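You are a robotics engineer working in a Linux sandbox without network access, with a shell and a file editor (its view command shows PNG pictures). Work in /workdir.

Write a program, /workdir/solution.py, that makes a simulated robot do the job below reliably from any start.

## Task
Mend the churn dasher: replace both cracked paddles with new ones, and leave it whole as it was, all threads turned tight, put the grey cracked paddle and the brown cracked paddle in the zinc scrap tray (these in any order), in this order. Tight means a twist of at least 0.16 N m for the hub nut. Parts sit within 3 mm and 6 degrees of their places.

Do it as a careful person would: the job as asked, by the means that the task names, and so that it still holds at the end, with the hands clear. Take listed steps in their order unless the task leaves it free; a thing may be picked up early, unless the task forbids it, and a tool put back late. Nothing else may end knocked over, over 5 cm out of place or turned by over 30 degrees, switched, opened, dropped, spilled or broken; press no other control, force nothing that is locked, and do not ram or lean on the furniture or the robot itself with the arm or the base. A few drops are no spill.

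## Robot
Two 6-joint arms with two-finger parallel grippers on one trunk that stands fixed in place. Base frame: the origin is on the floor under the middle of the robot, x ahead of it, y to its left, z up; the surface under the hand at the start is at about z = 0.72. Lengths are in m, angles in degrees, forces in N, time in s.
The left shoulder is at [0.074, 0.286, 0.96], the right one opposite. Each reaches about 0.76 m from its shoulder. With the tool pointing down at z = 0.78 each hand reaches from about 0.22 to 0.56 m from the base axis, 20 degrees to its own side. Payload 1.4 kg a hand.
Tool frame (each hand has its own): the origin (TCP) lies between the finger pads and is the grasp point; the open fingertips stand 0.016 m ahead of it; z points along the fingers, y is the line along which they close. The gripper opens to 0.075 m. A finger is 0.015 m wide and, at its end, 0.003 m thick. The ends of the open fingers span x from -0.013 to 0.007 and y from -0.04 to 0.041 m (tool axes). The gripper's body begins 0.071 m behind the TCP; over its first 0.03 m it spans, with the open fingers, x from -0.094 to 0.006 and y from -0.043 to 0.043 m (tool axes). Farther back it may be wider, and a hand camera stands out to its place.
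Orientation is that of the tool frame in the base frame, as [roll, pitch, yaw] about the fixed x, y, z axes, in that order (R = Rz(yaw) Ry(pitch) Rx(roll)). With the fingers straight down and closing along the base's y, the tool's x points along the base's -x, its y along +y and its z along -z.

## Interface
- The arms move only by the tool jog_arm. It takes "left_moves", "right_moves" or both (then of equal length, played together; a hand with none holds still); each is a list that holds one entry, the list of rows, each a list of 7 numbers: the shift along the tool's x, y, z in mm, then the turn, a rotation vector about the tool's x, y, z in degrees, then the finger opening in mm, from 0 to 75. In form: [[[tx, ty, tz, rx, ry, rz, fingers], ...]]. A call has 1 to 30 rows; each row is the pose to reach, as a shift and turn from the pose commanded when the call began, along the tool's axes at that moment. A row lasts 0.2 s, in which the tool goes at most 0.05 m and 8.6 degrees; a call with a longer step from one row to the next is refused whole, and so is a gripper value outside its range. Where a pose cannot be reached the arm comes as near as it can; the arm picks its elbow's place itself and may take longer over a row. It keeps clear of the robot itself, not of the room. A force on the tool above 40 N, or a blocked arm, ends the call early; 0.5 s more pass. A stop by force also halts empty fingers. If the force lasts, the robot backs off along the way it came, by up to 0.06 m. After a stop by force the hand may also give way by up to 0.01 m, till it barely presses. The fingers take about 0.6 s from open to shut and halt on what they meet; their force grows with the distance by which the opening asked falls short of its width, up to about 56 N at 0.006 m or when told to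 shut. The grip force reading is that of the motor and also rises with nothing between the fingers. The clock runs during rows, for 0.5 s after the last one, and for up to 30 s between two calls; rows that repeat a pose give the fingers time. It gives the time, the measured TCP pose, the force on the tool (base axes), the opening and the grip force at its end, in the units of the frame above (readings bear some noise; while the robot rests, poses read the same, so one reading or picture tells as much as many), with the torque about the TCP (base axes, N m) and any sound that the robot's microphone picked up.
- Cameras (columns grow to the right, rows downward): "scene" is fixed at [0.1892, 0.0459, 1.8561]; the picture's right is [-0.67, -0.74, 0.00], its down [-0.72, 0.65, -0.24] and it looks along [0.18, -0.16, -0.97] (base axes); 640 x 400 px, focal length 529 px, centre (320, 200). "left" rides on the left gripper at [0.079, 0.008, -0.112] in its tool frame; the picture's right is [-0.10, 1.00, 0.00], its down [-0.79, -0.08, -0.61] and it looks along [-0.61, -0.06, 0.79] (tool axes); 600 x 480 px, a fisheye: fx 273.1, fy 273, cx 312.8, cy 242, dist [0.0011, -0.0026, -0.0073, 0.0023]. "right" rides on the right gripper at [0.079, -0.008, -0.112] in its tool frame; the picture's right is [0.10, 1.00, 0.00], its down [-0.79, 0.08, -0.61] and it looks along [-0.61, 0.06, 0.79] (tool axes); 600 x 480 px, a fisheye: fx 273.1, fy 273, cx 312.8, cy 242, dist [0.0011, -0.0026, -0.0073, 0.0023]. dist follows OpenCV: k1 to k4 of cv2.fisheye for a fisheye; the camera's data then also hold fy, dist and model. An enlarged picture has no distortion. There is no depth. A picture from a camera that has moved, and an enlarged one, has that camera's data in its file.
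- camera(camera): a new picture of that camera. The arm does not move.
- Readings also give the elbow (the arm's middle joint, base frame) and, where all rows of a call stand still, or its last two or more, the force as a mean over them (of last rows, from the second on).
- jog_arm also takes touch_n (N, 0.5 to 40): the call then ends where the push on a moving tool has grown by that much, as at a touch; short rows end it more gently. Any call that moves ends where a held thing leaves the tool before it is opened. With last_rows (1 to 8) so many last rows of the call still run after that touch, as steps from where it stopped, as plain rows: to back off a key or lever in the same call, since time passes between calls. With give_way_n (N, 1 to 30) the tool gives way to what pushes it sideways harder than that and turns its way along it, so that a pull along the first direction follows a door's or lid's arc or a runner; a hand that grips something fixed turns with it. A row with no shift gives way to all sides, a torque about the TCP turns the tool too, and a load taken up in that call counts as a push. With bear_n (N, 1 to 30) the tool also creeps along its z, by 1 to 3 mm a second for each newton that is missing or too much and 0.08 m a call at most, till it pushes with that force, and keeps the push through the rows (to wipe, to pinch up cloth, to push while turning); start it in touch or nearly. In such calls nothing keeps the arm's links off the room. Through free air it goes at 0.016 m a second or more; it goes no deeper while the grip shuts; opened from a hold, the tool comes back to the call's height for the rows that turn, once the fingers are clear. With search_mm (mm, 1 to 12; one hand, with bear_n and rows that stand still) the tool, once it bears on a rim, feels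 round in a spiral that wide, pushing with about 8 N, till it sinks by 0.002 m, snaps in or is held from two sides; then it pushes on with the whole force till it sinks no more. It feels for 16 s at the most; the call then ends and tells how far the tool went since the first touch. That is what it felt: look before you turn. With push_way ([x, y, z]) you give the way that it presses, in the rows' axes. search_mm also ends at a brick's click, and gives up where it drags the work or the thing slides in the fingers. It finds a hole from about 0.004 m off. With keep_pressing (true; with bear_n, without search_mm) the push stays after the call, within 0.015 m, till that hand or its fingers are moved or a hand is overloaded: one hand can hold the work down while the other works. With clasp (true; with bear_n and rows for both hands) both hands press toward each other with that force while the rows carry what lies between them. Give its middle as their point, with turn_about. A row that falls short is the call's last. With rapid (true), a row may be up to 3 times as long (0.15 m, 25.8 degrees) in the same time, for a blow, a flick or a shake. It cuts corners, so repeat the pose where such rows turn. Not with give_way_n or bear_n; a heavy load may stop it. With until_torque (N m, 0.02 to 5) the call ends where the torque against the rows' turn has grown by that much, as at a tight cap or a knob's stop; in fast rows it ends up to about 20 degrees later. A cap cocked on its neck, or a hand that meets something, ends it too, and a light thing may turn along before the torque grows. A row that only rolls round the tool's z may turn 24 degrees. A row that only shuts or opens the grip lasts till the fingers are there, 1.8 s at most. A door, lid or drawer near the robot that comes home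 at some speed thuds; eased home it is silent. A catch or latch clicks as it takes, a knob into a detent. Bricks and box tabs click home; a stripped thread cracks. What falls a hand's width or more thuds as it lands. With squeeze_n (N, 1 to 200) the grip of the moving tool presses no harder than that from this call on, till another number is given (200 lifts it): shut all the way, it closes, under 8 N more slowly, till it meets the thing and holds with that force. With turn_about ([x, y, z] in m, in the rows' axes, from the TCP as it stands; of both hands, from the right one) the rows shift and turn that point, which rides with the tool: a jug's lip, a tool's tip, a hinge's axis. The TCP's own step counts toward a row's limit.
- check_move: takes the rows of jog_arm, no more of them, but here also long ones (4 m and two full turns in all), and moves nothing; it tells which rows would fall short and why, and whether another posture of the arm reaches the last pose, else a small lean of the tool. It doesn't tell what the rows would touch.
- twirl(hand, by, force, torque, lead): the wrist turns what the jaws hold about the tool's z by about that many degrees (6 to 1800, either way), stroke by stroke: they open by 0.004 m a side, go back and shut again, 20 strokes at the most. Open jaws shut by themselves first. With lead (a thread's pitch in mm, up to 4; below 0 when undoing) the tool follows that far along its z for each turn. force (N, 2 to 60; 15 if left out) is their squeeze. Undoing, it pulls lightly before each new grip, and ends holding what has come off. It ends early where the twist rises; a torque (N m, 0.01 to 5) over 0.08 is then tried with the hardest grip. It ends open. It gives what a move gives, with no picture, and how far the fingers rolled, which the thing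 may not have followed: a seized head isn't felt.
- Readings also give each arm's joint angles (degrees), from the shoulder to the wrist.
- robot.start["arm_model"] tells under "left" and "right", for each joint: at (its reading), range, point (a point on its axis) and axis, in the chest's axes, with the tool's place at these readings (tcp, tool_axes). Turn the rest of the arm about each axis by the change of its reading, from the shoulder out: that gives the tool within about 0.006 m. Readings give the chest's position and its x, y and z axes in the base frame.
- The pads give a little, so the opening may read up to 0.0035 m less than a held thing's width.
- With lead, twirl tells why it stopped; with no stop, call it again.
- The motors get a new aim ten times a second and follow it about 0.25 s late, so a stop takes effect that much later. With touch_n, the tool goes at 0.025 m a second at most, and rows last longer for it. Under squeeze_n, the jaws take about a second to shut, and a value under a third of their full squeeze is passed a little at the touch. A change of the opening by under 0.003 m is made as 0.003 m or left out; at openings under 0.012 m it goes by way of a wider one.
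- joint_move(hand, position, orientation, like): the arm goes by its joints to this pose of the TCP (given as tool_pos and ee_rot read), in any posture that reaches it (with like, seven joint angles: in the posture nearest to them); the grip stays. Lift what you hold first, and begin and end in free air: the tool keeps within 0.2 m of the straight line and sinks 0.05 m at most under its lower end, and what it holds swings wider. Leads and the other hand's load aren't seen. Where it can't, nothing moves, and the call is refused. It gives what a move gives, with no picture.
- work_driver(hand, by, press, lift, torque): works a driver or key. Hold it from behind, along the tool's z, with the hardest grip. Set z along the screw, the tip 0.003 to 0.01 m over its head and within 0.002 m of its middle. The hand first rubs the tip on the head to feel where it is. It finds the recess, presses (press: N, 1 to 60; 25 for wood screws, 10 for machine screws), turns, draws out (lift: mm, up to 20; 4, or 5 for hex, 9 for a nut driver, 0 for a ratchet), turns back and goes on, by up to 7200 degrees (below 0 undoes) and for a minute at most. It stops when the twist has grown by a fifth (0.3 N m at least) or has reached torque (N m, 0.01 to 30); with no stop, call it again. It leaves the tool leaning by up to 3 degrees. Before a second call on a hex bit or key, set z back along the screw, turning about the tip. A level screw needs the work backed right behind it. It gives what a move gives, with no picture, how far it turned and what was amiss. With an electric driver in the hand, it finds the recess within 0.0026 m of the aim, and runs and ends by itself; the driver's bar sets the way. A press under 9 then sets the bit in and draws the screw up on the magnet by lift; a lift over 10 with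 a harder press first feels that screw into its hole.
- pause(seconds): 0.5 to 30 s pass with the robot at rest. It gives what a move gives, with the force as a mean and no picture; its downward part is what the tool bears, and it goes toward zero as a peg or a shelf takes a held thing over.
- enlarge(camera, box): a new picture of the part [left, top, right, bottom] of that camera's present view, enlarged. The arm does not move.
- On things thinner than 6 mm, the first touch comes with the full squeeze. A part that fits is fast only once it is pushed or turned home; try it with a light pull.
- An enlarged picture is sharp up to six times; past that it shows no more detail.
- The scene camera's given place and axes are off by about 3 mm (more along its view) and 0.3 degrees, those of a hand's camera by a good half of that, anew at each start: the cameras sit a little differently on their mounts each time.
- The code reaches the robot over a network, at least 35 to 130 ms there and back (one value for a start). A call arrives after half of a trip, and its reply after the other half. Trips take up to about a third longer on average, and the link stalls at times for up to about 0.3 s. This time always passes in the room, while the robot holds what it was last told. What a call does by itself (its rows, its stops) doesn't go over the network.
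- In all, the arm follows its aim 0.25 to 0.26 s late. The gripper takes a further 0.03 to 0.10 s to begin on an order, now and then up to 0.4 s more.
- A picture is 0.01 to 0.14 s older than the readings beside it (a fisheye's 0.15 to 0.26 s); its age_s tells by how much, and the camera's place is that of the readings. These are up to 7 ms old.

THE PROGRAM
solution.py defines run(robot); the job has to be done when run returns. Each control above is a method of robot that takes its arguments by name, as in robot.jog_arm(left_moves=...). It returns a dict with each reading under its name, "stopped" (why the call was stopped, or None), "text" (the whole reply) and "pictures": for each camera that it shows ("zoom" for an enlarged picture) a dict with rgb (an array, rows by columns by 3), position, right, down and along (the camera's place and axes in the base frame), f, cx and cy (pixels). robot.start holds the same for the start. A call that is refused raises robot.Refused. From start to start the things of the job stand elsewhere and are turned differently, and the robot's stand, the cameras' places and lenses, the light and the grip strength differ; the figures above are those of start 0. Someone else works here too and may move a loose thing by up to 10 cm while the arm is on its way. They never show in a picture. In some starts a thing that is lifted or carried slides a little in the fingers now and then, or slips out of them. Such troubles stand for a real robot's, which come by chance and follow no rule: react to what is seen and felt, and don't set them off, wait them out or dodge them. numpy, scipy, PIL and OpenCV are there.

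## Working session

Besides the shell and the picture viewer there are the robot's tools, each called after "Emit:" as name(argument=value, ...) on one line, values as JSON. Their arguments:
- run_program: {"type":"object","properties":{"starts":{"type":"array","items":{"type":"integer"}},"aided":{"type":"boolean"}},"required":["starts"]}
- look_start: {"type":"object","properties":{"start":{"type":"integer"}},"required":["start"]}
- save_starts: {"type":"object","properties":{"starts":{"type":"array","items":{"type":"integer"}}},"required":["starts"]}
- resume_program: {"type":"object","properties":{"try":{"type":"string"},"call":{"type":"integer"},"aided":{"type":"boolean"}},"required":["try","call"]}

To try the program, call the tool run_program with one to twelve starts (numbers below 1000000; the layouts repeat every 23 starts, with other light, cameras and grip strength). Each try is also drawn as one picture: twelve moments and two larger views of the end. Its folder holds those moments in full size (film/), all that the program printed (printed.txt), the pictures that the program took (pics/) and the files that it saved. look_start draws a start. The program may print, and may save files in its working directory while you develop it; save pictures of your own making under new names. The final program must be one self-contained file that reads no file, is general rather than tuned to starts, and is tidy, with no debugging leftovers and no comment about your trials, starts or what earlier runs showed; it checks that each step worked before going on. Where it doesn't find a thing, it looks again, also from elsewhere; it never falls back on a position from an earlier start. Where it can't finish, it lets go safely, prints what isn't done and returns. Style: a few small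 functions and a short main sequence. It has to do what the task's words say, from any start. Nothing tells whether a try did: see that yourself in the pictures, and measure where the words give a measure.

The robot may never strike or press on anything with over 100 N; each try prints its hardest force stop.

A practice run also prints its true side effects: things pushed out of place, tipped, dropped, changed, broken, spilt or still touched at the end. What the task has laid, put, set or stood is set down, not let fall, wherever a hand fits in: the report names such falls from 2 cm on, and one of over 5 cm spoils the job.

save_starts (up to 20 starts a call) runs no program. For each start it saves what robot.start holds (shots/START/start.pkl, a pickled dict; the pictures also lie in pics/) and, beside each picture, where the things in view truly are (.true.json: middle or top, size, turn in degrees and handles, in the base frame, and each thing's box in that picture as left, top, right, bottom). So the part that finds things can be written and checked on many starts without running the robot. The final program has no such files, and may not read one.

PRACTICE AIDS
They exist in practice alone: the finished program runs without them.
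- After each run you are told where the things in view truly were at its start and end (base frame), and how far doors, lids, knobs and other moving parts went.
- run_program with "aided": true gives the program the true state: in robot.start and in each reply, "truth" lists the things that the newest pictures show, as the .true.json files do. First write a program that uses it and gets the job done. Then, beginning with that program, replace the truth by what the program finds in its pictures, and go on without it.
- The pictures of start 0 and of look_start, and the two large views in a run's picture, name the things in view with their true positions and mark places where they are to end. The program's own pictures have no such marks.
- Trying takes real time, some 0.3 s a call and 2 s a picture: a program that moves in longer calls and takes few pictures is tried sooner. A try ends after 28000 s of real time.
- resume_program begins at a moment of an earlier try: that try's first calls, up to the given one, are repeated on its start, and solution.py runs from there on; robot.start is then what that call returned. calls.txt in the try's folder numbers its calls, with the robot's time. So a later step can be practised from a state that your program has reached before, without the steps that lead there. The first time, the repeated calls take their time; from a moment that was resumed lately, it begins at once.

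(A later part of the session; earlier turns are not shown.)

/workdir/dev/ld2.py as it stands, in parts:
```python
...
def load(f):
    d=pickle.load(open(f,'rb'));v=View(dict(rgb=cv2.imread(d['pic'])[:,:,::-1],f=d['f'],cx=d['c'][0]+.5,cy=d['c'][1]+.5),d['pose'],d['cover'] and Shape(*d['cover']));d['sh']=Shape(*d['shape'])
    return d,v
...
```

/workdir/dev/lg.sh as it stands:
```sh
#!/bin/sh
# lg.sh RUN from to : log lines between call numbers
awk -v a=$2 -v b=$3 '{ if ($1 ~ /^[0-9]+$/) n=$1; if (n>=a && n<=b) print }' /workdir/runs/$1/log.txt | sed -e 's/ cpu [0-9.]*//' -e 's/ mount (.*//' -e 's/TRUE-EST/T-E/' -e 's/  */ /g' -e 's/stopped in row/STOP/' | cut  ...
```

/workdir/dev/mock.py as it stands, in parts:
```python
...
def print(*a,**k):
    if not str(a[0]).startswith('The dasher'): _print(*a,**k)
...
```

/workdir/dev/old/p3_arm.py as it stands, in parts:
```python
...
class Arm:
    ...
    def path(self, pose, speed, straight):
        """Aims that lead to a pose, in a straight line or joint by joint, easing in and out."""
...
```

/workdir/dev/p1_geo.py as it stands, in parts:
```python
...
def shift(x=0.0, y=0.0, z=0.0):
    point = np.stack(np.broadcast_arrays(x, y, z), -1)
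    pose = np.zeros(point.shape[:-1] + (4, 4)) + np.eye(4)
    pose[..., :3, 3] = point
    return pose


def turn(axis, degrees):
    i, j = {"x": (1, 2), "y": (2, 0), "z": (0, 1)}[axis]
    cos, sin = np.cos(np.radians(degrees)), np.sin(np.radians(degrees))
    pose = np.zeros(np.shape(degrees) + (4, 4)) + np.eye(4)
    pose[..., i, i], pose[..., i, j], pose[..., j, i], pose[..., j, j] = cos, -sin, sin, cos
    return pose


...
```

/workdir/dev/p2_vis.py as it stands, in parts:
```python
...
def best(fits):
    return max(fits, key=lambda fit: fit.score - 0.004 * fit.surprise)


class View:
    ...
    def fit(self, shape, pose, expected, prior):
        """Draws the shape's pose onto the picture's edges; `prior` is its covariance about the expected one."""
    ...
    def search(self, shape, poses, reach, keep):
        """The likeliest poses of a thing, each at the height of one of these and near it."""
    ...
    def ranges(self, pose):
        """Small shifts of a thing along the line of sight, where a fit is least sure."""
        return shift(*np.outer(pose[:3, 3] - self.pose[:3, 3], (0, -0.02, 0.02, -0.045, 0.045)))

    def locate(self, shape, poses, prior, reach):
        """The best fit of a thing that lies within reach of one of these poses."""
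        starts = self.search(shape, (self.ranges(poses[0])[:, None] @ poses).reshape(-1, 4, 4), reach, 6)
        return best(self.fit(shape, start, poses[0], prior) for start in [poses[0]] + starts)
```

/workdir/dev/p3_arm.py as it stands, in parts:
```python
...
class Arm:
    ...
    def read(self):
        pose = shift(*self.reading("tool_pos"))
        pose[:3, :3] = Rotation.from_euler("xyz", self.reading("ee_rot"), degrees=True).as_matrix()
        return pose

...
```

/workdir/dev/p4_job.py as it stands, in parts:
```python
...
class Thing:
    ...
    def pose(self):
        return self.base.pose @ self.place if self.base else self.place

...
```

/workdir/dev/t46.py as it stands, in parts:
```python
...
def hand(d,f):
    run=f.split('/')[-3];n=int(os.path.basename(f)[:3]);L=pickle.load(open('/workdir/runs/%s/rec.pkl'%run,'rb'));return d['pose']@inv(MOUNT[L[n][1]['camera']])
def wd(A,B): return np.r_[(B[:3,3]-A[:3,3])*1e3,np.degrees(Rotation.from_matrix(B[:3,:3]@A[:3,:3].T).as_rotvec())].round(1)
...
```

```bash
cd /workdir/dev; cat rp.py; cat ld2.py; cat t33.py; cat t49.py
```

```text
# offline replay of a recorded try: python3 rp.py RUN [-dev] ; writes RUN/log.txt, RUN/ov/*.jpg
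import sys,os,pickle,glob,time,copy
D='/workdir/runs/'+sys.argv[1].rstrip('/')
src=''.join(open('/workdir/dev/%s.py'%f).read() for f in('p1_geo','p2_vis','p3_arm','p4_job','p5_do')) if '-dev' in sys.argv else open(D+'/solution.py').read()
src=src.split('\nimport pickle as _pk')[0]
exec(compile(src,'sol','exec'))
np.set_printoptions(precision=2,suppress=True,linewidth=200)
LOG=pickle.load(open(D+'/rec.pkl','rb'));OUT=open(D+'/log.txt','w');os.makedirs(D+'/ov',exist_ok=True)
def L(*a): print(*a,file=OUT,flush=True)
def fmt(T):
    e=Rotation.from_matrix(T[:3,:3]).as_euler('xyz',degrees=True); return '[%.1f %.1f %.1f|%.1f %.1f %.1f]'%(*T[:3,3]*1e3,*e)
def fv(T):
    v=to_vector(T); return '(%.1f %.1f %.1f|%.1f %.1f %.1f)'%(*v[:3]*1e3,*np.degrees(v[3:]))
def wd(A,B):
    return '(%.1f %.1f %.1f|%.1f %.1f %.1f)'%(*(B[:3,3]-A[:3,3])*1e3,*np.degrees(Rotation.from_matrix(B[:3,:3]@A[:3,:3].T).as_rotvec()))
PICS=dict(zip([i for i,l in enumerate(LOG) if l[0]=='enlarge' and not isinstance(l[2],str)],sorted(glob.glob(D+'/pics/*_zoom.png'))))
class End(Exception): pass
class Robot:
    class Refused(Exception): pass
    def __init__(s): s.i=0;s.start=s.load(0);s.truth=s.start.get('truth',[]);s.pic=None
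    def load(s,i):
        r=copy.copy(LOG[i][2])
        if isinstance(r,str): raise s.Refused(r)
        if r.get('pictures'): r['pictures']={n:dict(p,rgb=cv2.imread(PICS[i] if i else D+'/pics/000_%s.png'%n)[:,:,::-1].copy()) for n,p in r['pictures'].items()}
        return r
    def __getattr__(s,name):
        def call(**k):
            if s.i+1>=len(LOG) or LOG[s.i+1][0]!=name: raise End('end at %d of %d (%s)'%(s.i,len(LOG),name))
            s.i+=1;r=s.load(s.i);s.truth=r.get('truth',s.truth)
            if r.get('pictures'): s.pic=r['pictures'].get('zoom')
            return r
        return call
R=Robot()
def tru(thing,pose=None):
    P=thing.pose if pose is None else pose;c=(P@shift(z=.012 if thing.kind is NUT else .075 if thing.kind is HUB else .015 if thing.kind is TRAY else .0165 if thing.kind is REST else 0))[:3,3]
    key={id(NUT):'hub nut',id(HUB):'dasher hub',id(TRAY):'tray',id(REST):'rest',id(PADDLE):'paddle'}[id(thing.kind)]
    t=[t for t in R.truth if key in t['name'] and 'centre' in t and (key=='rest' or 'rest' not in t['name'])]
    if not t: return ''
    t=min(t,key=lambda t:norm(t['centre']-c));yaw=np.degrees(np.arctan2(P[1,0],P[0,0]))
    return 'TRUE-EST %s yaw %s/%.0f tilt %s/%.0f'%(((t['centre']-c)*1e3).round(0),t.get('yaw'),yaw,t.get('tilt'),np.degrees(np.arccos(P[2,2].clip(-1,1))))
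def draw(view,items,z=1.3):
    im=cv2.resize((255*(view.rgb[:,:,::-1]/255.)**.6).astype(np.uint8),None,fx=z,fy=z,interpolation=cv2.INTER_CUBIC)
    for (s,T),col in zip(items,[(0,255,0),(0,255,255),(255,0,255),(255,255,0)]*5):
        for a in view.project(view.marks(s,T)[0],T)[1]: cv2.circle(im,tuple(np.round(((a+.5)*z-.5)*8).astype(int)),7,col,-1,cv2.LINE_AA,3)
    return im
FITS=[];_fit=View.fit
def fit(self,shape,pose,exp,prior):
    f=_fit(self,shape,pose,exp,prior);FITS.append((R.i,self,self.pose.copy(),shape,pose,prior,f));return f
View.fit=fit
def flush(tag,thing=None):
    out=''
    for i in sorted({f[0] for f in FITS}):
        fs=[f for f in FITS if f[0]==i];_,v,vp,shape,start,prior,f=max(fs,key=lambda f:f[6].score-.004*f[6].surprise);keepp=v.pose;v.pose=vp
        im=draw(v,[(shape,f.pose)]);cv2.putText(im,'%d %s %.2f'%(i,tag,f.score),(5,22),0,.7,(0,255,255),2);cv2.imwrite(D+'/ov/%03d_%s.jpg'%(i,tag.replace(' ','_')),im)
        pickle.dump(dict(pic=PICS[i],f=v.focal,c=v.centre,pose=vp,cover=v.cover and tuple(v.cover),shape=tuple(shape),start=fs[0][4],prior=prior,fit=f.pose,score=f.score,truth=R.truth,kind=thing and thing.name),open(D+'/ov/%03d_%s.pkl'%(i,tag.replace(' ','_')),'wb'))
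        v.pose=keepp;out+=' #%d %s n%d d%s'%(i,np.array(sorted({round(x[6].score,2) for x in fs})[::-1][:3]),len(v.marks(shape,f.pose)[0]),wd(fs[0][4],f.pose))
    FITS.clear();return out
def wrap(name):
    g=getattr(Bench,name)
    def w(self,*a,**k):
        thing=[x for x in a if isinstance(x,Thing)][0];r='raised';t0=time.time()
        try: r=g(self,*a,**k);return r
        finally:
            dt=time.time()-t0
            L(' ',name.upper(),thing.name,flush(name+' '+thing.name,thing),'=> %.1f'%(r*1e3) if isinstance(r,float) else 'NONE' if name=='look' and r is None else 'raised' if r=='raised' else '',tru(thing) if thing.place is not None else '','cpu %.1f'%dt,
              'off %s mount %s'%(a[0].offsets.round(1),fv(inv(a[0].given_mount)@a[0].mount)) if name=='look' and (thing.kind is HUB or thing.kind is REST) else fmt(thing.pose) if name=='find' and thing.place is not None else '')
    setattr(Bench,name,w)
for n in('look','gauge','inspect','find'): wrap(n)
TGT=[None];_follow=Arm.follow
def follow(self,joints,*a,**k): TGT[0]=joints[-1];return _follow(self,joints,*a,**k)
Arm.follow=follow
JOG=[];_play=Arm.play
def play(self,aims,opening=None,**o):
    c0,r0=self.command,self.motors;who=[];f=sys._getframe(1)
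    while f.f_code.co_name not in('persist','run','<module>'): who.append(f.f_code.co_name);f=f.f_back
    try: return _play(self,aims,opening,**o)
    finally:
        s=self.state;JOG.append(dict(i=R.i,side=self.side,cmd=np.r_[c0[None],aims],q0=r0,q1=self.motors,F=self.reading('force'),M=self.reading('ft_torque'),who=who,stop=s['stopped'],holds=self.holds,opt=o))
        held=[t for t in B.things if t.base is self]
        L(R.i,'%.1f'%s['time_s'],self.side[0],'<'.join(w for w in who if w not in('w','play','push','follow','sweep','swing','advance'))[:34],len(aims),fmt(self.pose),'err',wd(self.forward(TGT[0]),self.pose),'q',self.motors[2:3].round(0),'F',self.reading('force').round(0),'Mz %.2f'%self.reading('ft_torque')[2],'op %.1f'%(1e3*self.reading('opening')),s['stopped'] or '',s.get('sound') or '',tru(held[0]) if held else tru(B.nut) if 'stroke' in who or 'tighten' in who else '')
Arm.play=play
_bi=Bench.__init__
def bi(s,r):
    global B;_bi(s,r);B=s
Bench.__init__=bi
def tinit(s,*a): Exception.__init__(s,*a);L('!!!',*a)
Trouble.__init__=tinit
_persist=persist
def persist(bench,step,*a):
    L('=====',step.__name__,*a,'at call',R.i);return _persist(bench,step,*a)
if __name__=='__main__':
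    try: run(R)
    except End as e: L(e)
    pickle.dump(JOG,open(D+'/jog.pkl','wb'))
import sys,glob,pickle,time,types,os
exec(''.join(open('/workdir/dev/%s.py'%f).read() for f in('p1_geo','p2_vis','p3_arm','p4_job','p5_do')))
np.set_printoptions(precision=2,suppress=True,linewidth=200)
def load(f):
    d=pickle.load(open(f,'rb'));v=View(dict(rgb=cv2.imread(d['pic'])[:,:,::-1],f=d['f'],cx=d['c'][0]+.5,cy=d['c'][1]+.5),d['pose'],d['cover'] and Shape(*d['cover']));d['sh']=Shape(*d['shape'])
    return d,v
def terr(d,P):
    k=d['kind'];kind=NUT if 'nut' in k else HUB if 'dasher' in k else TRAY if 'tray' in k else REST if 'rest' in k else PADDLE
    c=(P@shift(z=.012 if kind is NUT else .075 if kind is HUB else .015 if kind is TRAY else .0165 if kind is REST else 0))[:3,3]
    key={id(NUT):'hub nut',id(HUB):'dasher hub',id(TRAY):'tray',id(REST):'rest',id(PADDLE):'paddle'}[id(kind)]
    t=[t for t in d['truth'] if key in t['name'] and 'centre' in t and (key=='rest' or 'rest' not in t['name'])]
    if not t: return 999
    return min(norm(t['centre']-c) for t in t)*1e3
def draw(view,items,z=1.0):
    im=cv2.resize((255*(view.rgb[:,:,::-1]/255.)**.6).astype(np.uint8),None,fx=z,fy=z,interpolation=cv2.INTER_CUBIC)
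    for (s,T),col in zip(items,[(0,255,0),(255,0,255),(0,255,255),(255,255,0)]*5):
        for a in view.project(view.marks(s,T)[0],T)[1]: cv2.circle(im,tuple(np.round(((a+.5)*z-.5)*8).astype(int)),9,col,-1,cv2.LINE_AA,3)
    return im
def tile(ims,out,cols=3,S=640):
    o=[]
    for im in ims:
        k=S/max(im.shape);im=cv2.resize(im,None,fx=k,fy=k,interpolation=cv2.INTER_AREA);t=np.zeros((S,S,3),np.uint8);t[:im.shape[0],:im.shape[1]]=im[:S,:S];o.append(t)
    while len(o)%cols: o.append(o[0]*0)
    cv2.imwrite(out,np.vstack([np.hstack(o[i:i+cols]) for i in range(0,len(o),cols)]))
exec(open('ld2.py').read())
ims=[]
for a in sys.argv[1:]:
    r,n=a.split('/');f=glob.glob('/workdir/runs/%s/ov/%s*.pkl'%(r if '_' in r else '013_start'+r,n))[0];d,v=load(f);im=draw(v,[(d['sh'],d['fit'])]);cv2.putText(im,a,(5,30),0,1,(0,255,255),2);ims.append(im)
tile(ims,'../v/a.png')
src=open('t46.py').read().split("if __name__")[0];exec(src)
a=sys.argv[1];r,n=a.split('/');f=glob.glob('/workdir/runs/%s/ov/%s*.pkl'%(r,n[:3]))[0];d,v=load(f);H=hand(d,f);P=d['start'];sh=d['sh']
place=inv(H)@P
prior=seen_from(inv(place),spread((0.006,0.0015,0.006),(1,10,1)))
seeds=(shift(z=np.arange(-0.018,0.007,0.003))[:,None]@H@turn('y',np.arange(-21,22,3))@place).reshape(-1,4,4)
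F=[v.fit(sh,s,P,prior) for s in [P]+v.search(sh,seeds,0.01,10)]
for ft in F: print('%.2f s%.1f'%(ft.score,ft.surprise),wd(P,ft.pose))
tile([draw(v,[(sh,P)],1.5),draw(v,[(sh,F[0].pose)],1.5),draw(v,[(sh,best(F).pose)],1.5)],'../v/a.png')
```

```bash
cd /workdir/dev; sh lg.sh 022_start218 0 45 260
```

```text
===== check_new at call 2
 FIND dasher #3 [0.57 0.55 0.54] n520 d(1.8 -4.4 0.3|-0.3 -0.6 -5.2) #4 [0.63 0.38 0.34] n519 d(-0.5 0.3 1.7|-0.2 -0.0 0.1) [562.2 -282.2 720.0|0.0 0.0 -0.1]
 FIND scrap tray #5 [0.72 0.59 0.4 ] n111 d(1.9 -1.6 -1.0|0.7 0.3 1.6) #6 [0.64 0.55 0.46] n110 d(0.1 -2.1 0.4|0.3 0.4 -0.1) [469.0 -69.3 720.0|0.0 0.0 -28.6]
 FIND paddle rest #7 [0.63 0.62 0.57] n336 d(-1.1 1.5 -0.0|-0.1 -0.4 1.9) #8 [0.69 0.57 0.48] n329 d(0.0 -0.1 0.9|-0.1 0.3 -0.6) [543.4 236.5 720.0|0.0 0.0 31.4]
9 23.7 l travel<overlook<study<check_new 15 [542.4 233.9 870.7|-179.1 14.8 173.1] err (-1.1 -2.6 -0.8|-0.8 0.3 0.4) q [47.] F [-7. 1. -1.] Mz -0.06 op 75.0 
 LOOK paddle rest #11 [0.67 0.66 0.43] n792 d(-18.9 -1.3 -0.6|-2.1 3.2 4.4) off [-0.3 1. 0. -2.7 -2. 1.4]
12 28.2 l travel<overlook<study<check_new 5 [534.1 238.7 871.5|179.6 15.1 123.0] err (0.8 -0.7 -0.0|0.2 -0.4 -0.3) q [43.] F [-6. -0. -1.] Mz 0.02 op 75.0 
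 LOOK paddle rest #14 [0.64 0.63 0.32] n668 d(-0.3 3.1 0.9|0.3 0.8 -0.1) off [-0.3 1.1 -0.1 -3. -1.3 3.6]
15 32.9 l travel<overlook<study<check_new 9 [536.2 241.7 871.5|179.6 15.2 -136.6] err (0.3 3.4 -0.0|0.5 0.1 0.2) q [40.] F [ 2. -0. 0.] Mz -0.05 op 75.0 
 LOOK paddle rest #17 [0.65 0.63 0.55] n765 d(-0.3 -1.5 -0.3|0.2 0.1 -0.1) off [-0.3 1.1 -0.1 -3.1 -1.3 3.1]
===== pick_out_cracked at call 17
18 38.5 l withdraw<travel<overlook<study<pic 15 [239.4 498.9 980.3|179.9 0.2 -150.2] err (-0.6 -1.1 0.3|0.2 -0.1 -0.2) q [79.] F [3. 2. 2.] Mz 0.01 op 75.0 
19 42.0 r travel<overlook<study<pick_out_cra 14 [561.9 -279.7 928.7|179.1 25.0 -178.3] err (-0.3 2.5 0.4|0.9 0.0 0.1) q [50.] F [-8. -0. -3.] Mz 0.03 op 75.0 
!!! the dasher is not where it was
 LOOK dasher #21 [0.23 0.21 0.19] n807 d(-32.2 3.9 2.8|-0.4 3.7 -0.7) raised off [0. 0. 0. 0. 0. 0.]
22 48.1 r withdraw<outlooks<find 14 [238.6 -500.8 979.4|-179.3 -0.3 149.9] err (-1.4 -0.8 -0.6|-0.4 0.6 -0.1) q [82.] F [ 2. -1. 2.] Mz -0.08 op 75.0 
 FIND dasher #25 [0.56 0.54 0.52] n522 d(-0.7 1.2 -0.0|-0.3 -0.6 -4.9) #26 [0.63 0.38 0.35] n520 d(-0.6 0.4 2.1|-0.2 0.0 -0.1) [562.2 -282.0 720.0|0.0 0.0 -0.0]
27 58.0 r travel<overlook<study<pick_out_cra 14 [561.2 -280.2 926.3|-180.0 24.9 -164.2] err (-1.1 1.8 -2.0|-0.0 0.1 0.2) q [50.] F [-6. -2. -1.] Mz 0.00 op 75.0 
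!!! the dasher is not where it was
 LOOK dasher #29 [0.34 0.29 0.26] n833 d(-24.2 4.7 -5.8|-0.3 3.4 -5.3) raised off [0. 0. 0. 0. 0. 0.]
30 63.8 r withdraw<outlooks<find 14 [238.1 -499.9 981.9|-179.5 -0.5 150.2] err (-1.9 0.1 1.9|-0.2 0.6 0.2) q [81.] F [ 3. -3. 1.] Mz 0.01 op 75.0 
 FIND dasher #33 [0.56 0.54 0.52] n526 d(1.9 -4.2 0.4|-0.2 -0.7 -4.9) #34 [0.63 0.39 0.35] n521 d(-0.7 0.1 1.8|-0.2 0.1 -0.1) [562.2 -282.1 720.0|0.0 0.0 -0.0]
35 74.5 r travel<overlook<study<pick_out_cra 14 [561.1 -282.9 928.2|-179.8 24.9 162.3] err (-1.1 -0.9 -0.1|-0.1 0.2 0.1) q [48.] F [-6. -0. -1.] Mz 0.05 op 75.0 
 LOOK dasher #37 [0.65 0.56 0.4 ] n806 d(-20.3 3.6 -4.8|-0.9 3.2 -3.4) off [-0. 0.9 -0. -2.6 0. 1.6]
38 78.5 r travel<overlook<study<pick_out_cra 5 [554.4 -275.5 930.2|179.6 35.5 113.0] err (0.9 -0.7 1.9|-0.3 -0.5 0.3) q [30.] F [4. 1. 1.] Mz 0.06 op 75.0 
 LOOK dasher #40 [0.64 0.63 0.61] n841 d(15.2 -8.0 2.9|-1.8 -2.2 1.0) off [-0.2 1. -0.7 -3. -2.7 -3.3]
41 83.2 r travel<overlook<study<pick_out_cra 9 [554.9 -279.8 924.7|179.7 24.4 -147.6] err (-0.1 -1.6 -3.6|-0.1 0.7 -0.3) q [40.] F [-1. 0. 0.] Mz -0.04 op 75.0 
 LOOK dasher #43 [0.66 0.28 0.23] n853 d(-1.3 1.4 0.3|0.7 -0.1 0.0) off [-0.2 0.9 -0.5 -3.2 -2.5 -3.4]
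===== take_off_nut at call 43
44 87.0 r travel<reach_nut<unscrew<take_off_ 3 [544.1 -277.4 938.4|-180.0 23.9 -177.3] err (0.6 2.0 -1.6|-0.3 0.1 -0.0) q [46.] F [5. 0. 1.] Mz 0.03 op 60.0 
 LOOK dasher #46 [0.64 0.29 0.26] n823 d(-1.0 -0.6 -0.4|-0.2 -0.0 0.0) off [-0.2 1.1 -0.6 -3.3 -2.5 -3.4]
 GAUGE hub nut #47 [0.48 0.21 0.15] n109 d(0.6 0.0 -0.9|-0.2 0.9 -0.1) => -0.9 
```

```bash
cd /workdir/dev; ls ../runs/022_start218/ov | head -20; OMP_NUM_THREADS=1 python3 t33.py 022_start218/021 022_start218/029 022_start218/037; cat t46.py | head -30
```

```text
003_find_dasher.jpg
003_find_dasher.pkl
004_find_dasher.jpg
004_find_dasher.pkl
005_find_scrap_tray.jpg
005_find_scrap_tray.pkl
006_find_scrap_tray.jpg
006_find_scrap_tray.pkl
007_find_paddle_rest.jpg
007_find_paddle_rest.pkl
008_find_paddle_rest.jpg
008_find_paddle_rest.pkl
011_look_paddle_rest.jpg
011_look_paddle_rest.pkl
014_look_paddle_rest.jpg
014_look_paddle_rest.pkl
017_look_paddle_rest.jpg
017_look_paddle_rest.pkl
021_look_dasher.jpg
021_look_dasher.pkl
exec(open('ld2.py').read())
import re
def hand_of(d):
    side='left' if False else None
    return None
MOUNT={}
for s in('left','right'):
    st=pickle.load(open('/workdir/shots/0/start.pkl','rb'));p=shift(*st[s+'_tool_pos']);p[:3,:3]=Rotation.from_euler('xyz',st[s+'_ee_rot'],degrees=True).as_matrix();MOUNT[s]=inv(p)@picture_pose(st['pictures'][s])
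def hand(d,f):
    run=f.split('/')[-3];n=int(os.path.basename(f)[:3]);L=pickle.load(open('/workdir/runs/%s/rec.pkl'%run,'rb'));return d['pose']@inv(MOUNT[L[n][1]['camera']])
def wd(A,B): return np.r_[(B[:3,3]-A[:3,3])*1e3,np.degrees(Rotation.from_matrix(B[:3,:3]@A[:3,:3].T).as_rotvec())].round(1)
def new(v,sh,H,P,keep=10):
    place=inv(H)@P
    prior=seen_from(inv(place),spread((0.006,0.0015,0.006),(1,10,1)))
    seeds=(shift(z=np.arange(-0.018,0.007,0.003))[:,None]@H@turn('y',np.arange(-21,22,3))@place).reshape(-1,4,4)
    st=v.search(sh,seeds,0.01,keep)
    return best(v.fit(sh,s,P,prior) for s in [P]+st)
if __name__=='__main__':
    ims=[]
    for a in sys.argv[1:]:
        r,n=a.split('/');f=glob.glob('/workdir/runs/%s/ov/%s*.pkl'%(r,n[:3]))[0];d,v=load(f);H=hand(d,f);P=d['start']
        t=time.time();ft=new(v,d['sh'],H,P)
        print(a,'old %.2f'%d['score'],wd(P,d['fit']),'%.0f'%terr(d,d['fit']),'new %.2f s%.0f'%(ft.score,ft.surprise),wd(P,ft.pose),'%.0f'%terr(d,ft.pose),'tilt %.0f'%np.degrees(np.arccos(ft.pose[2,2])),'%.1fs'%(time.time()-t))
        im=draw(v,[(d['sh'],ft.pose)]);cv2.putText(im,a,(5,30),0,1,(0,255,255),2);ims.append(im)
    tile(ims[:6],'../v/a.png')
```

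View /workdir/v/a.png

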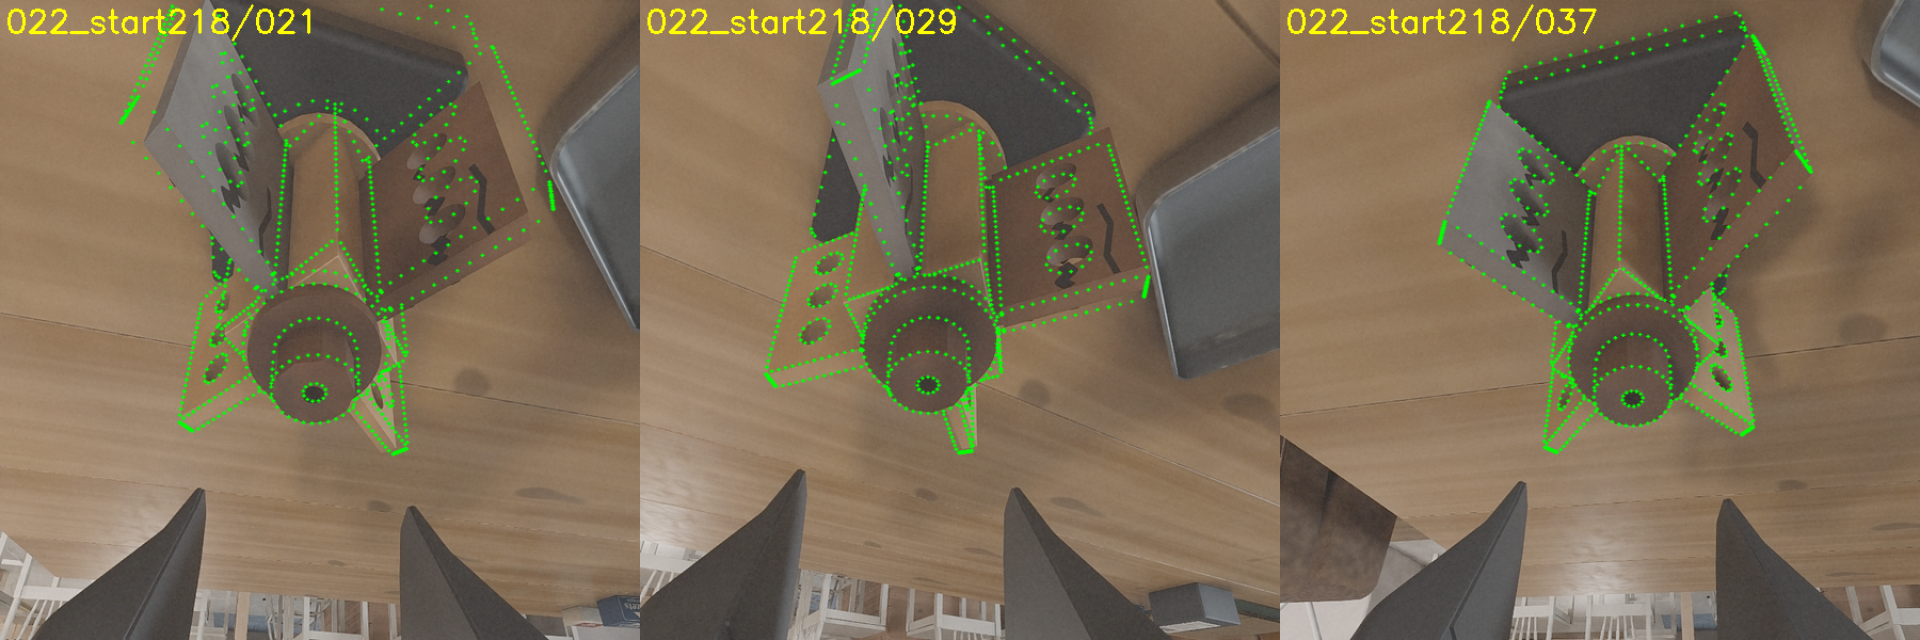

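```bash
cd /workdir/dev; cat > t57.py <<'EOF'
exec(open('t46.py').read().split("if __name__")[0])
from multiprocessing import Pool
def first_looks():
    out=[]
    for D in sorted(glob.glob('/workdir/runs/02[02]_start*')+glob.glob('/workdir/runs/01[789]_start*')):
        if not os.path.exists(D+'/log.txt'): continue
        for f in sorted(glob.glob(D+'/ov/*look_dasher.pkl')+glob.glob(D+'/ov/*look_paddle_rest.pkl')):
            if int(os.path.basename(f)[:3])>45: continue
            d=pickle.load(open(f,'rb'))
            if d['prior'][3,3]>np.radians(3)**2: out.append(f)
    return out
def one(f):
    d,v=load(f);H=hand(d,f);P=d['start'];sh=d['sh'];prior=d['prior']
    middle=shift(*P[:3,3]);doubt=[0,-4,4,-8,8]
    tilts=H@turn('x',doubt)[:,None,None]@turn('y',doubt)[:,None]@inv(H)
    g=(tilts@middle@turn('z',(0,-8,8))@inv(middle)@P).reshape(-1,4,4)
    t=time.time();a=v.locate(sh,g,prior,0.03);t1=time.time()-t
    t=time.time();b=best([a]+[v.fit(sh,s,P,prior) for s in v.ranges(a.pose)[1:]@a.pose]);t2=time.time()-t
    # second search round the best
    m=shift(*a.pose[:3,3])
    t=time.time()
    st=v.search(sh,(v.ranges(a.pose)[:,None]@m@turn('z',(0,-4,4))@inv(m)@a.pose).reshape(-1,4,4),0.008,4)
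    c=best([a]+[v.fit(sh,s,P,prior) for s in st]);t3=time.time()-t
    return '%s rec %.2f now %.2f (%.1fs) ranges %.2f (%.1fs) search %.2f (%.1fs) %s'%(f.split('/')[-3]+'/'+os.path.basename(f)[:12],d['score'],a.score,t1,b.score,t2,c.score,t3,wd(P,best([b,c]).pose))
if __name__=='__main__':
    F=first_looks();print(len(F))
    with Pool(2) as p:
        for r in p.imap(one,F): print(r,flush=True)
EOF
OMP_NUM_THREADS=1 timeout 560 python3 t57.py
```

```text
62
018_start100/011_look_pad rec 0.62 now 0.62 (1.4s) ranges 0.62 (0.3s) search 0.62 (0.4s) [ 20.2 -10.9   5.7  -0.2  -4.7   1.5]
018_start100/021_look_das rec 0.69 now 0.69 (2.0s) ranges 0.69 (0.5s) search 0.69 (0.5s) [ 3.7 -0.5  2.2  1.2  0.1 -3. ]
018_start101/011_look_pad rec 0.62 now 0.62 (1.3s) ranges 0.62 (0.3s) search 0.62 (0.4s) [ 2.2  0.6 -0.5 -1.6 -2.1 -0. ]
018_start101/021_look_das rec 0.61 now 0.61 (1.7s) ranges 0.61 (0.4s) search 0.61 (0.4s) [-27.1 -13.   -3.2  -2.5   5.    2.1]
018_start102/011_look_pad rec 0.62 now 0.62 (1.3s) ranges 0.62 (0.3s) search 0.62 (0.4s) [ -8.3 -10.1  -1.6  -0.6   3.1  -2. ]
018_start102/021_look_das rec 0.63 now 0.63 (1.3s) ranges 0.63 (0.4s) search 0.63 (0.4s) [ 2.6  2.6  3.8  2.5 -2.5 -1.1]
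018_start103/011_look_pad rec 0.65 now 0.64 (1.8s) ranges 0.64 (0.4s) search 0.64 (0.4s) [-10.9 -10.8  -5.7  -1.9   4.    4.4]
018_start103/021_look_das rec 0.60 now 0.60 (1.2s) ranges 0.60 (0.4s) search 0.60 (0.5s) [-12.1  -7.3  -0.9  -1.2   3.4  -3.2]
018_start105/011_look_pad rec 0.60 now 0.60 (1.3s) ranges 0.60 (0.3s) search 0.60 (0.4s) [11.3  2.1 -2.2 -0.7 -0.2  2.1]
018_start105/021_look_das rec 0.60 now 0.60 (1.4s) ranges 0.60 (0.4s) search 0.60 (0.4s) [3.9 5.1 0.4 0.8 0.7 2.9]
018_start107/011_look_pad rec 0.60 now 0.60 (1.2s) ranges 0.60 (0.3s) search 0.60 (0.4s) [-2.2  0.2 -0.5  0.9  2.4 -2.2]
018_start107/021_look_das rec 0.67 now 0.67 (1.3s) ranges 0.67 (0.4s) search 0.67 (0.5s) [12.7 -0.2  2.5 -0.7 -2.6  2.3]
018_start111/011_look_pad rec 0.51 now 0.51 (1.2s) ranges 0.51 (0.3s) search 0.51 (0.3s) [ 3.1 11.5  1.1  1.7 -1.3 -1. ]
018_start111/021_look_das rec 0.67 now 0.67 (1.2s) ranges 0.67 (0.4s) search 0.67 (0.4s) [ 5.8  6.   1.9 -0.  -1.5  3. ]
018_start120/011_look_pad rec 0.60 now 0.60 (1.1s) ranges 0.60 (0.3s) search 0.60 (0.4s) [-1.8  1.7  5.5  1.7 -2.5  0.6]
018_start120/021_look_das rec 0.58 now 0.58 (1.3s) ranges 0.58 (0.4s) search 0.58 (0.4s) [-5.1 -0.7  2.4  0.  -0.4 -4.5]
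018_start122/011_look_pad rec 0.63 now 0.63 (1.2s) ranges 0.63 (0.3s) search 0.63 (0.4s) [ 1.8  1.4 -2.7  0.7 -0.9 -2.1]
018_start122/021_look_das rec 0.64 now 0.64 (1.2s) ranges 0.64 (0.4s) search 0.64 (0.4s) [-25.7   3.   -2.1   1.    4.5  -2.4]
018_start129/011_look_pad rec 0.64 now 0.64 (1.3s) ranges 0.64 (0.3s) search 0.64 (0.4s) [16.   3.   5.1  0.3 -2.9 -2.2]
018_start129/021_look_das rec 0.67 now 0.67 (1.3s) ranges 0.67 (0.4s) search 0.67 (0.4s) [ 3.3 -5.4 -3.7 -1.6  1.1  0.9]
018_start135/011_look_pad rec 0.58 now 0.58 (1.2s) ranges 0.58 (0.3s) search 0.58 (0.4s) [-9.5 -1.4 -6.9 -0.   4.7 -0.6]
018_start135/021_look_das rec 0.62 now 0.62 (1.2s) ranges 0.62 (0.4s) search 0.62 (0.4s) [-7.  -3.1  2.3  0.3  0.8 -3.1]
018_start51/011_look_pad rec 0.71 now 0.71 (1.1s) ranges 0.71 (0.3s) search 0.71 (0.4s) [ 7.9  3.   3.3  1.6 -2.2  0.8]
018_start51/021_look_das rec 0.56 now 0.56 (1.2s) ranges 0.56 (0.4s) search 0.56 (0.4s) [ 4.6 -0.9 -1.1  0.2 -0.2 -4.1]
020_start200/011_look_pad rec 0.62 now 0.62 (1.1s) ranges 0.62 (0.3s) search 0.62 (0.4s) [12.4 -2.3 -1.4 -0.6 -2.1  3.5]
020_start200/021_look_das rec 0.54 now 0.54 (1.3s) ranges 0.54 (0.4s) search 0.54 (0.4s) [-8.4 10.6 -4.1  1.7  3.1 -0.2]
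020_start203/011_look_pad rec 0.59 now 0.59 (1.2s) ranges 0.59 (0.3s) search 0.59 (0.4s) [ 2.   3.7  0.8  1.9 -1.2 -1.4]
020_start203/021_look_das rec 0.61 now 0.61 (1.3s) ranges 0.61 (0.4s) search 0.61 (0.4s) [ 1.3 -0.6  0.5 -0.1 -1.7  2.6]
020_start204/011_look_pad rec 0.50 now 0.50 (1.1s) ranges 0.50 (0.3s) search 0.50 (0.4s) [-6.7  0.1 -5.9 -0.3  4.7 -0.3]
020_start204/021_look_das rec 0.58 now 0.58 (1.3s) ranges 0.58 (0.4s) search 0.58 (0.4s) [ 4.2 -1.5  1.4 -0.1  0.6 -2.7]
020_start206/011_look_pad rec 0.57 now 0.57 (1.1s) ranges 0.57 (0.3s) search 0.57 (0.3s) [13.3 10.6  5.8  0.2 -4.8 -2.7]
020_start206/021_look_das rec 0.62 now 0.62 (1.5s) ranges 0.62 (0.4s) search 0.62 (0.4s) [ 9.5  3.7  3.2 -0.7 -2.5 -0.8]
020_start208/011_look_pad rec 0.63 now 0.63 (1.2s) ranges 0.63 (0.3s) search 0.63 (0.3s) [ 0.9 -8.  -0.6 -1.9 -0.6 -2. ]
020_start208/021_look_das rec 0.68 now 0.68 (1.2s) ranges 0.68 (0.3s) search 0.68 (0.4s) [-5.  -7.9  0.8 -1.5  0.  -0.2]
020_start51/011_look_pad rec 0.72 now 0.72 (1.1s) ranges 0.72 (0.3s) search 0.72 (0.3s) [ 8.1  3.   3.2  1.6 -2.2  0.8]
020_start51/021_look_das rec 0.56 now 0.56 (1.3s) ranges 0.56 (0.4s) search 0.56 (0.5s) [ 4.3 -0.6 -1.4  0.1 -0.2 -4.1]
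022_start206/011_look_pad rec 0.57 now 0.57 (1.1s) ranges 0.57 (0.3s) search 0.57 (0.4s) [13.4 10.9  5.9  0.2 -4.8 -2.8]
022_start206/021_look_das rec 0.63 now 0.63 (1.3s) ranges 0.63 (0.5s) search 0.63 (0.5s) [ 9.8  3.7  3.1 -0.7 -2.5 -0.8]
022_start209/011_look_pad rec 0.67 now 0.67 (1.3s) ranges 0.67 (0.4s) search 0.67 (0.4s) [ 8.2  2.7 -0.2  1.6 -0.6 -0.9]
022_start209/021_look_das rec 0.67 now 0.67 (1.4s) ranges 0.67 (0.4s) search 0.67 (0.4s) [11.3 -1.4  0.9 -1.2 -2.2 -0.5]
022_start210/011_look_pad rec 0.60 now 0.60 (1.3s) ranges 0.60 (0.3s) search 0.60 (0.4s) [-1.3  0.8 -2.9 -0.   0.2 -0.4]
022_start210/021_look_das rec 0.65 now 0.65 (1.2s) ranges 0.65 (0.4s) search 0.65 (0.4s) [ 9.3  6.9  5.2  0.7 -3.  -1.1]
022_start211/011_look_pad rec 0.57 now 0.57 (1.2s) ranges 0.57 (0.3s) search 0.57 (0.3s) [ 3.7 -4.8  4.9 -0.5 -2.8 -0.3]
022_start211/021_look_das rec 0.57 now 0.57 (1.3s) ranges 0.57 (0.4s) search 0.57 (0.5s) [-27.6   4.3   0.4   1.5   4.2  -5.4]
022_start212/011_look_pad rec 0.60 now 0.60 (1.2s) ranges 0.60 (0.3s) search 0.60 (0.3s) [ 9.8  4.7  2.3  1.6 -2.3  0.2]
022_start212/021_look_das rec 0.64 now 0.64 (1.2s) ranges 0.64 (0.4s) search 0.64 (0.4s) [ 1.8  3.1  2.4 -0.  -0.5 -4.6]
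022_start213/011_look_pad rec 0.59 now 0.59 (1.1s) ranges 0.60 (0.4s) search 0.59 (0.4s) [-2.4  0.5 -2.  -0.9  0.6 -0.9]
022_start213/021_look_das rec 0.67 now 0.67 (1.2s) ranges 0.67 (0.4s) search 0.67 (0.5s) [-5.8  6.9 -1.3  0.3  0.5 -5.7]
022_start214/011_look_pad rec 0.64 now 0.64 (1.1s) ranges 0.64 (0.3s) search 0.64 (0.4s) [ 8.2 -5.5  1.6  0.7 -1.  -1.6]
022_start214/021_look_das rec 0.64 now 0.64 (1.2s) ranges 0.64 (0.4s) search 0.64 (0.4s) [-14.6  -4.8  -2.2   0.9   4.4  -2.1]
022_start215/011_look_pad rec 0.61 now 0.61 (1.2s) ranges 0.61 (0.3s) search 0.61 (0.4s) [12.3 -5.2  4.3  0.  -5.   2.1]
022_start215/021_look_das rec 0.65 now 0.65 (1.2s) ranges 0.65 (0.4s) search 0.65 (0.5s) [-0.3  3.8  0.4  1.6  0.2 -2.5]
022_start216/011_look_pad rec 0.61 now 0.61 (1.2s) ranges 0.61 (0.3s) search 0.61 (0.4s) [ 5.6 -2.5 -2.2 -1.6 -2.1  0. ]
022_start216/021_look_das rec 0.61 now 0.61 (1.3s) ranges 0.61 (0.4s) search 0.61 (0.4s) [-16.1 -16.   -2.   -2.6   4.8   2.3]
022_start217/011_look_pad rec 0.63 now 0.63 (1.2s) ranges 0.63 (0.3s) search 0.63 (0.4s) [-8.8  5.3 -3.8 -0.1  3.  -1.8]
022_start217/021_look_das rec 0.60 now 0.60 (1.3s) ranges 0.60 (0.4s) search 0.60 (0.4s) [ 4.9 14.3  2.9  2.2 -2.9 -1. ]
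022_start218/011_look_pad rec 0.67 now 0.66 (1.3s) ranges 0.67 (0.4s) search 0.67 (0.4s) [-18.9  -1.3  -0.6  -2.1   3.2   4.4]
022_start218/021_look_das rec 0.23 now 0.29 (1.3s) ranges 0.62 (0.4s) search 0.62 (0.4s) [-24.5   4.2  -5.1  -0.6   3.6  -3.2]
022_start218/029_look_das rec 0.34 now 0.34 (1.3s) ranges 0.64 (0.4s) search 0.64 (0.4s) [-26.8   3.3  -5.3  -0.5   4.1  -3.2]
022_start218/037_look_das rec 0.65 now 0.65 (1.4s) ranges 0.65 (0.4s) search 0.65 (0.4s) [-20.3   3.6  -4.8  -0.9   3.2  -3.4]
022_start51/011_look_pad rec 0.71 now 0.71 (1.3s) ranges 0.71 (0.3s) search 0.71 (0.4s) [ 7.9  2.6  3.2  1.5 -2.1  0.9]
022_start51/021_look_das rec 0.55 now 0.55 (1.5s) ranges 0.55 (0.4s) search 0.55 (0.5s) [ 4.6 -0.6 -1.2  0.1 -0.2 -4.2]
```

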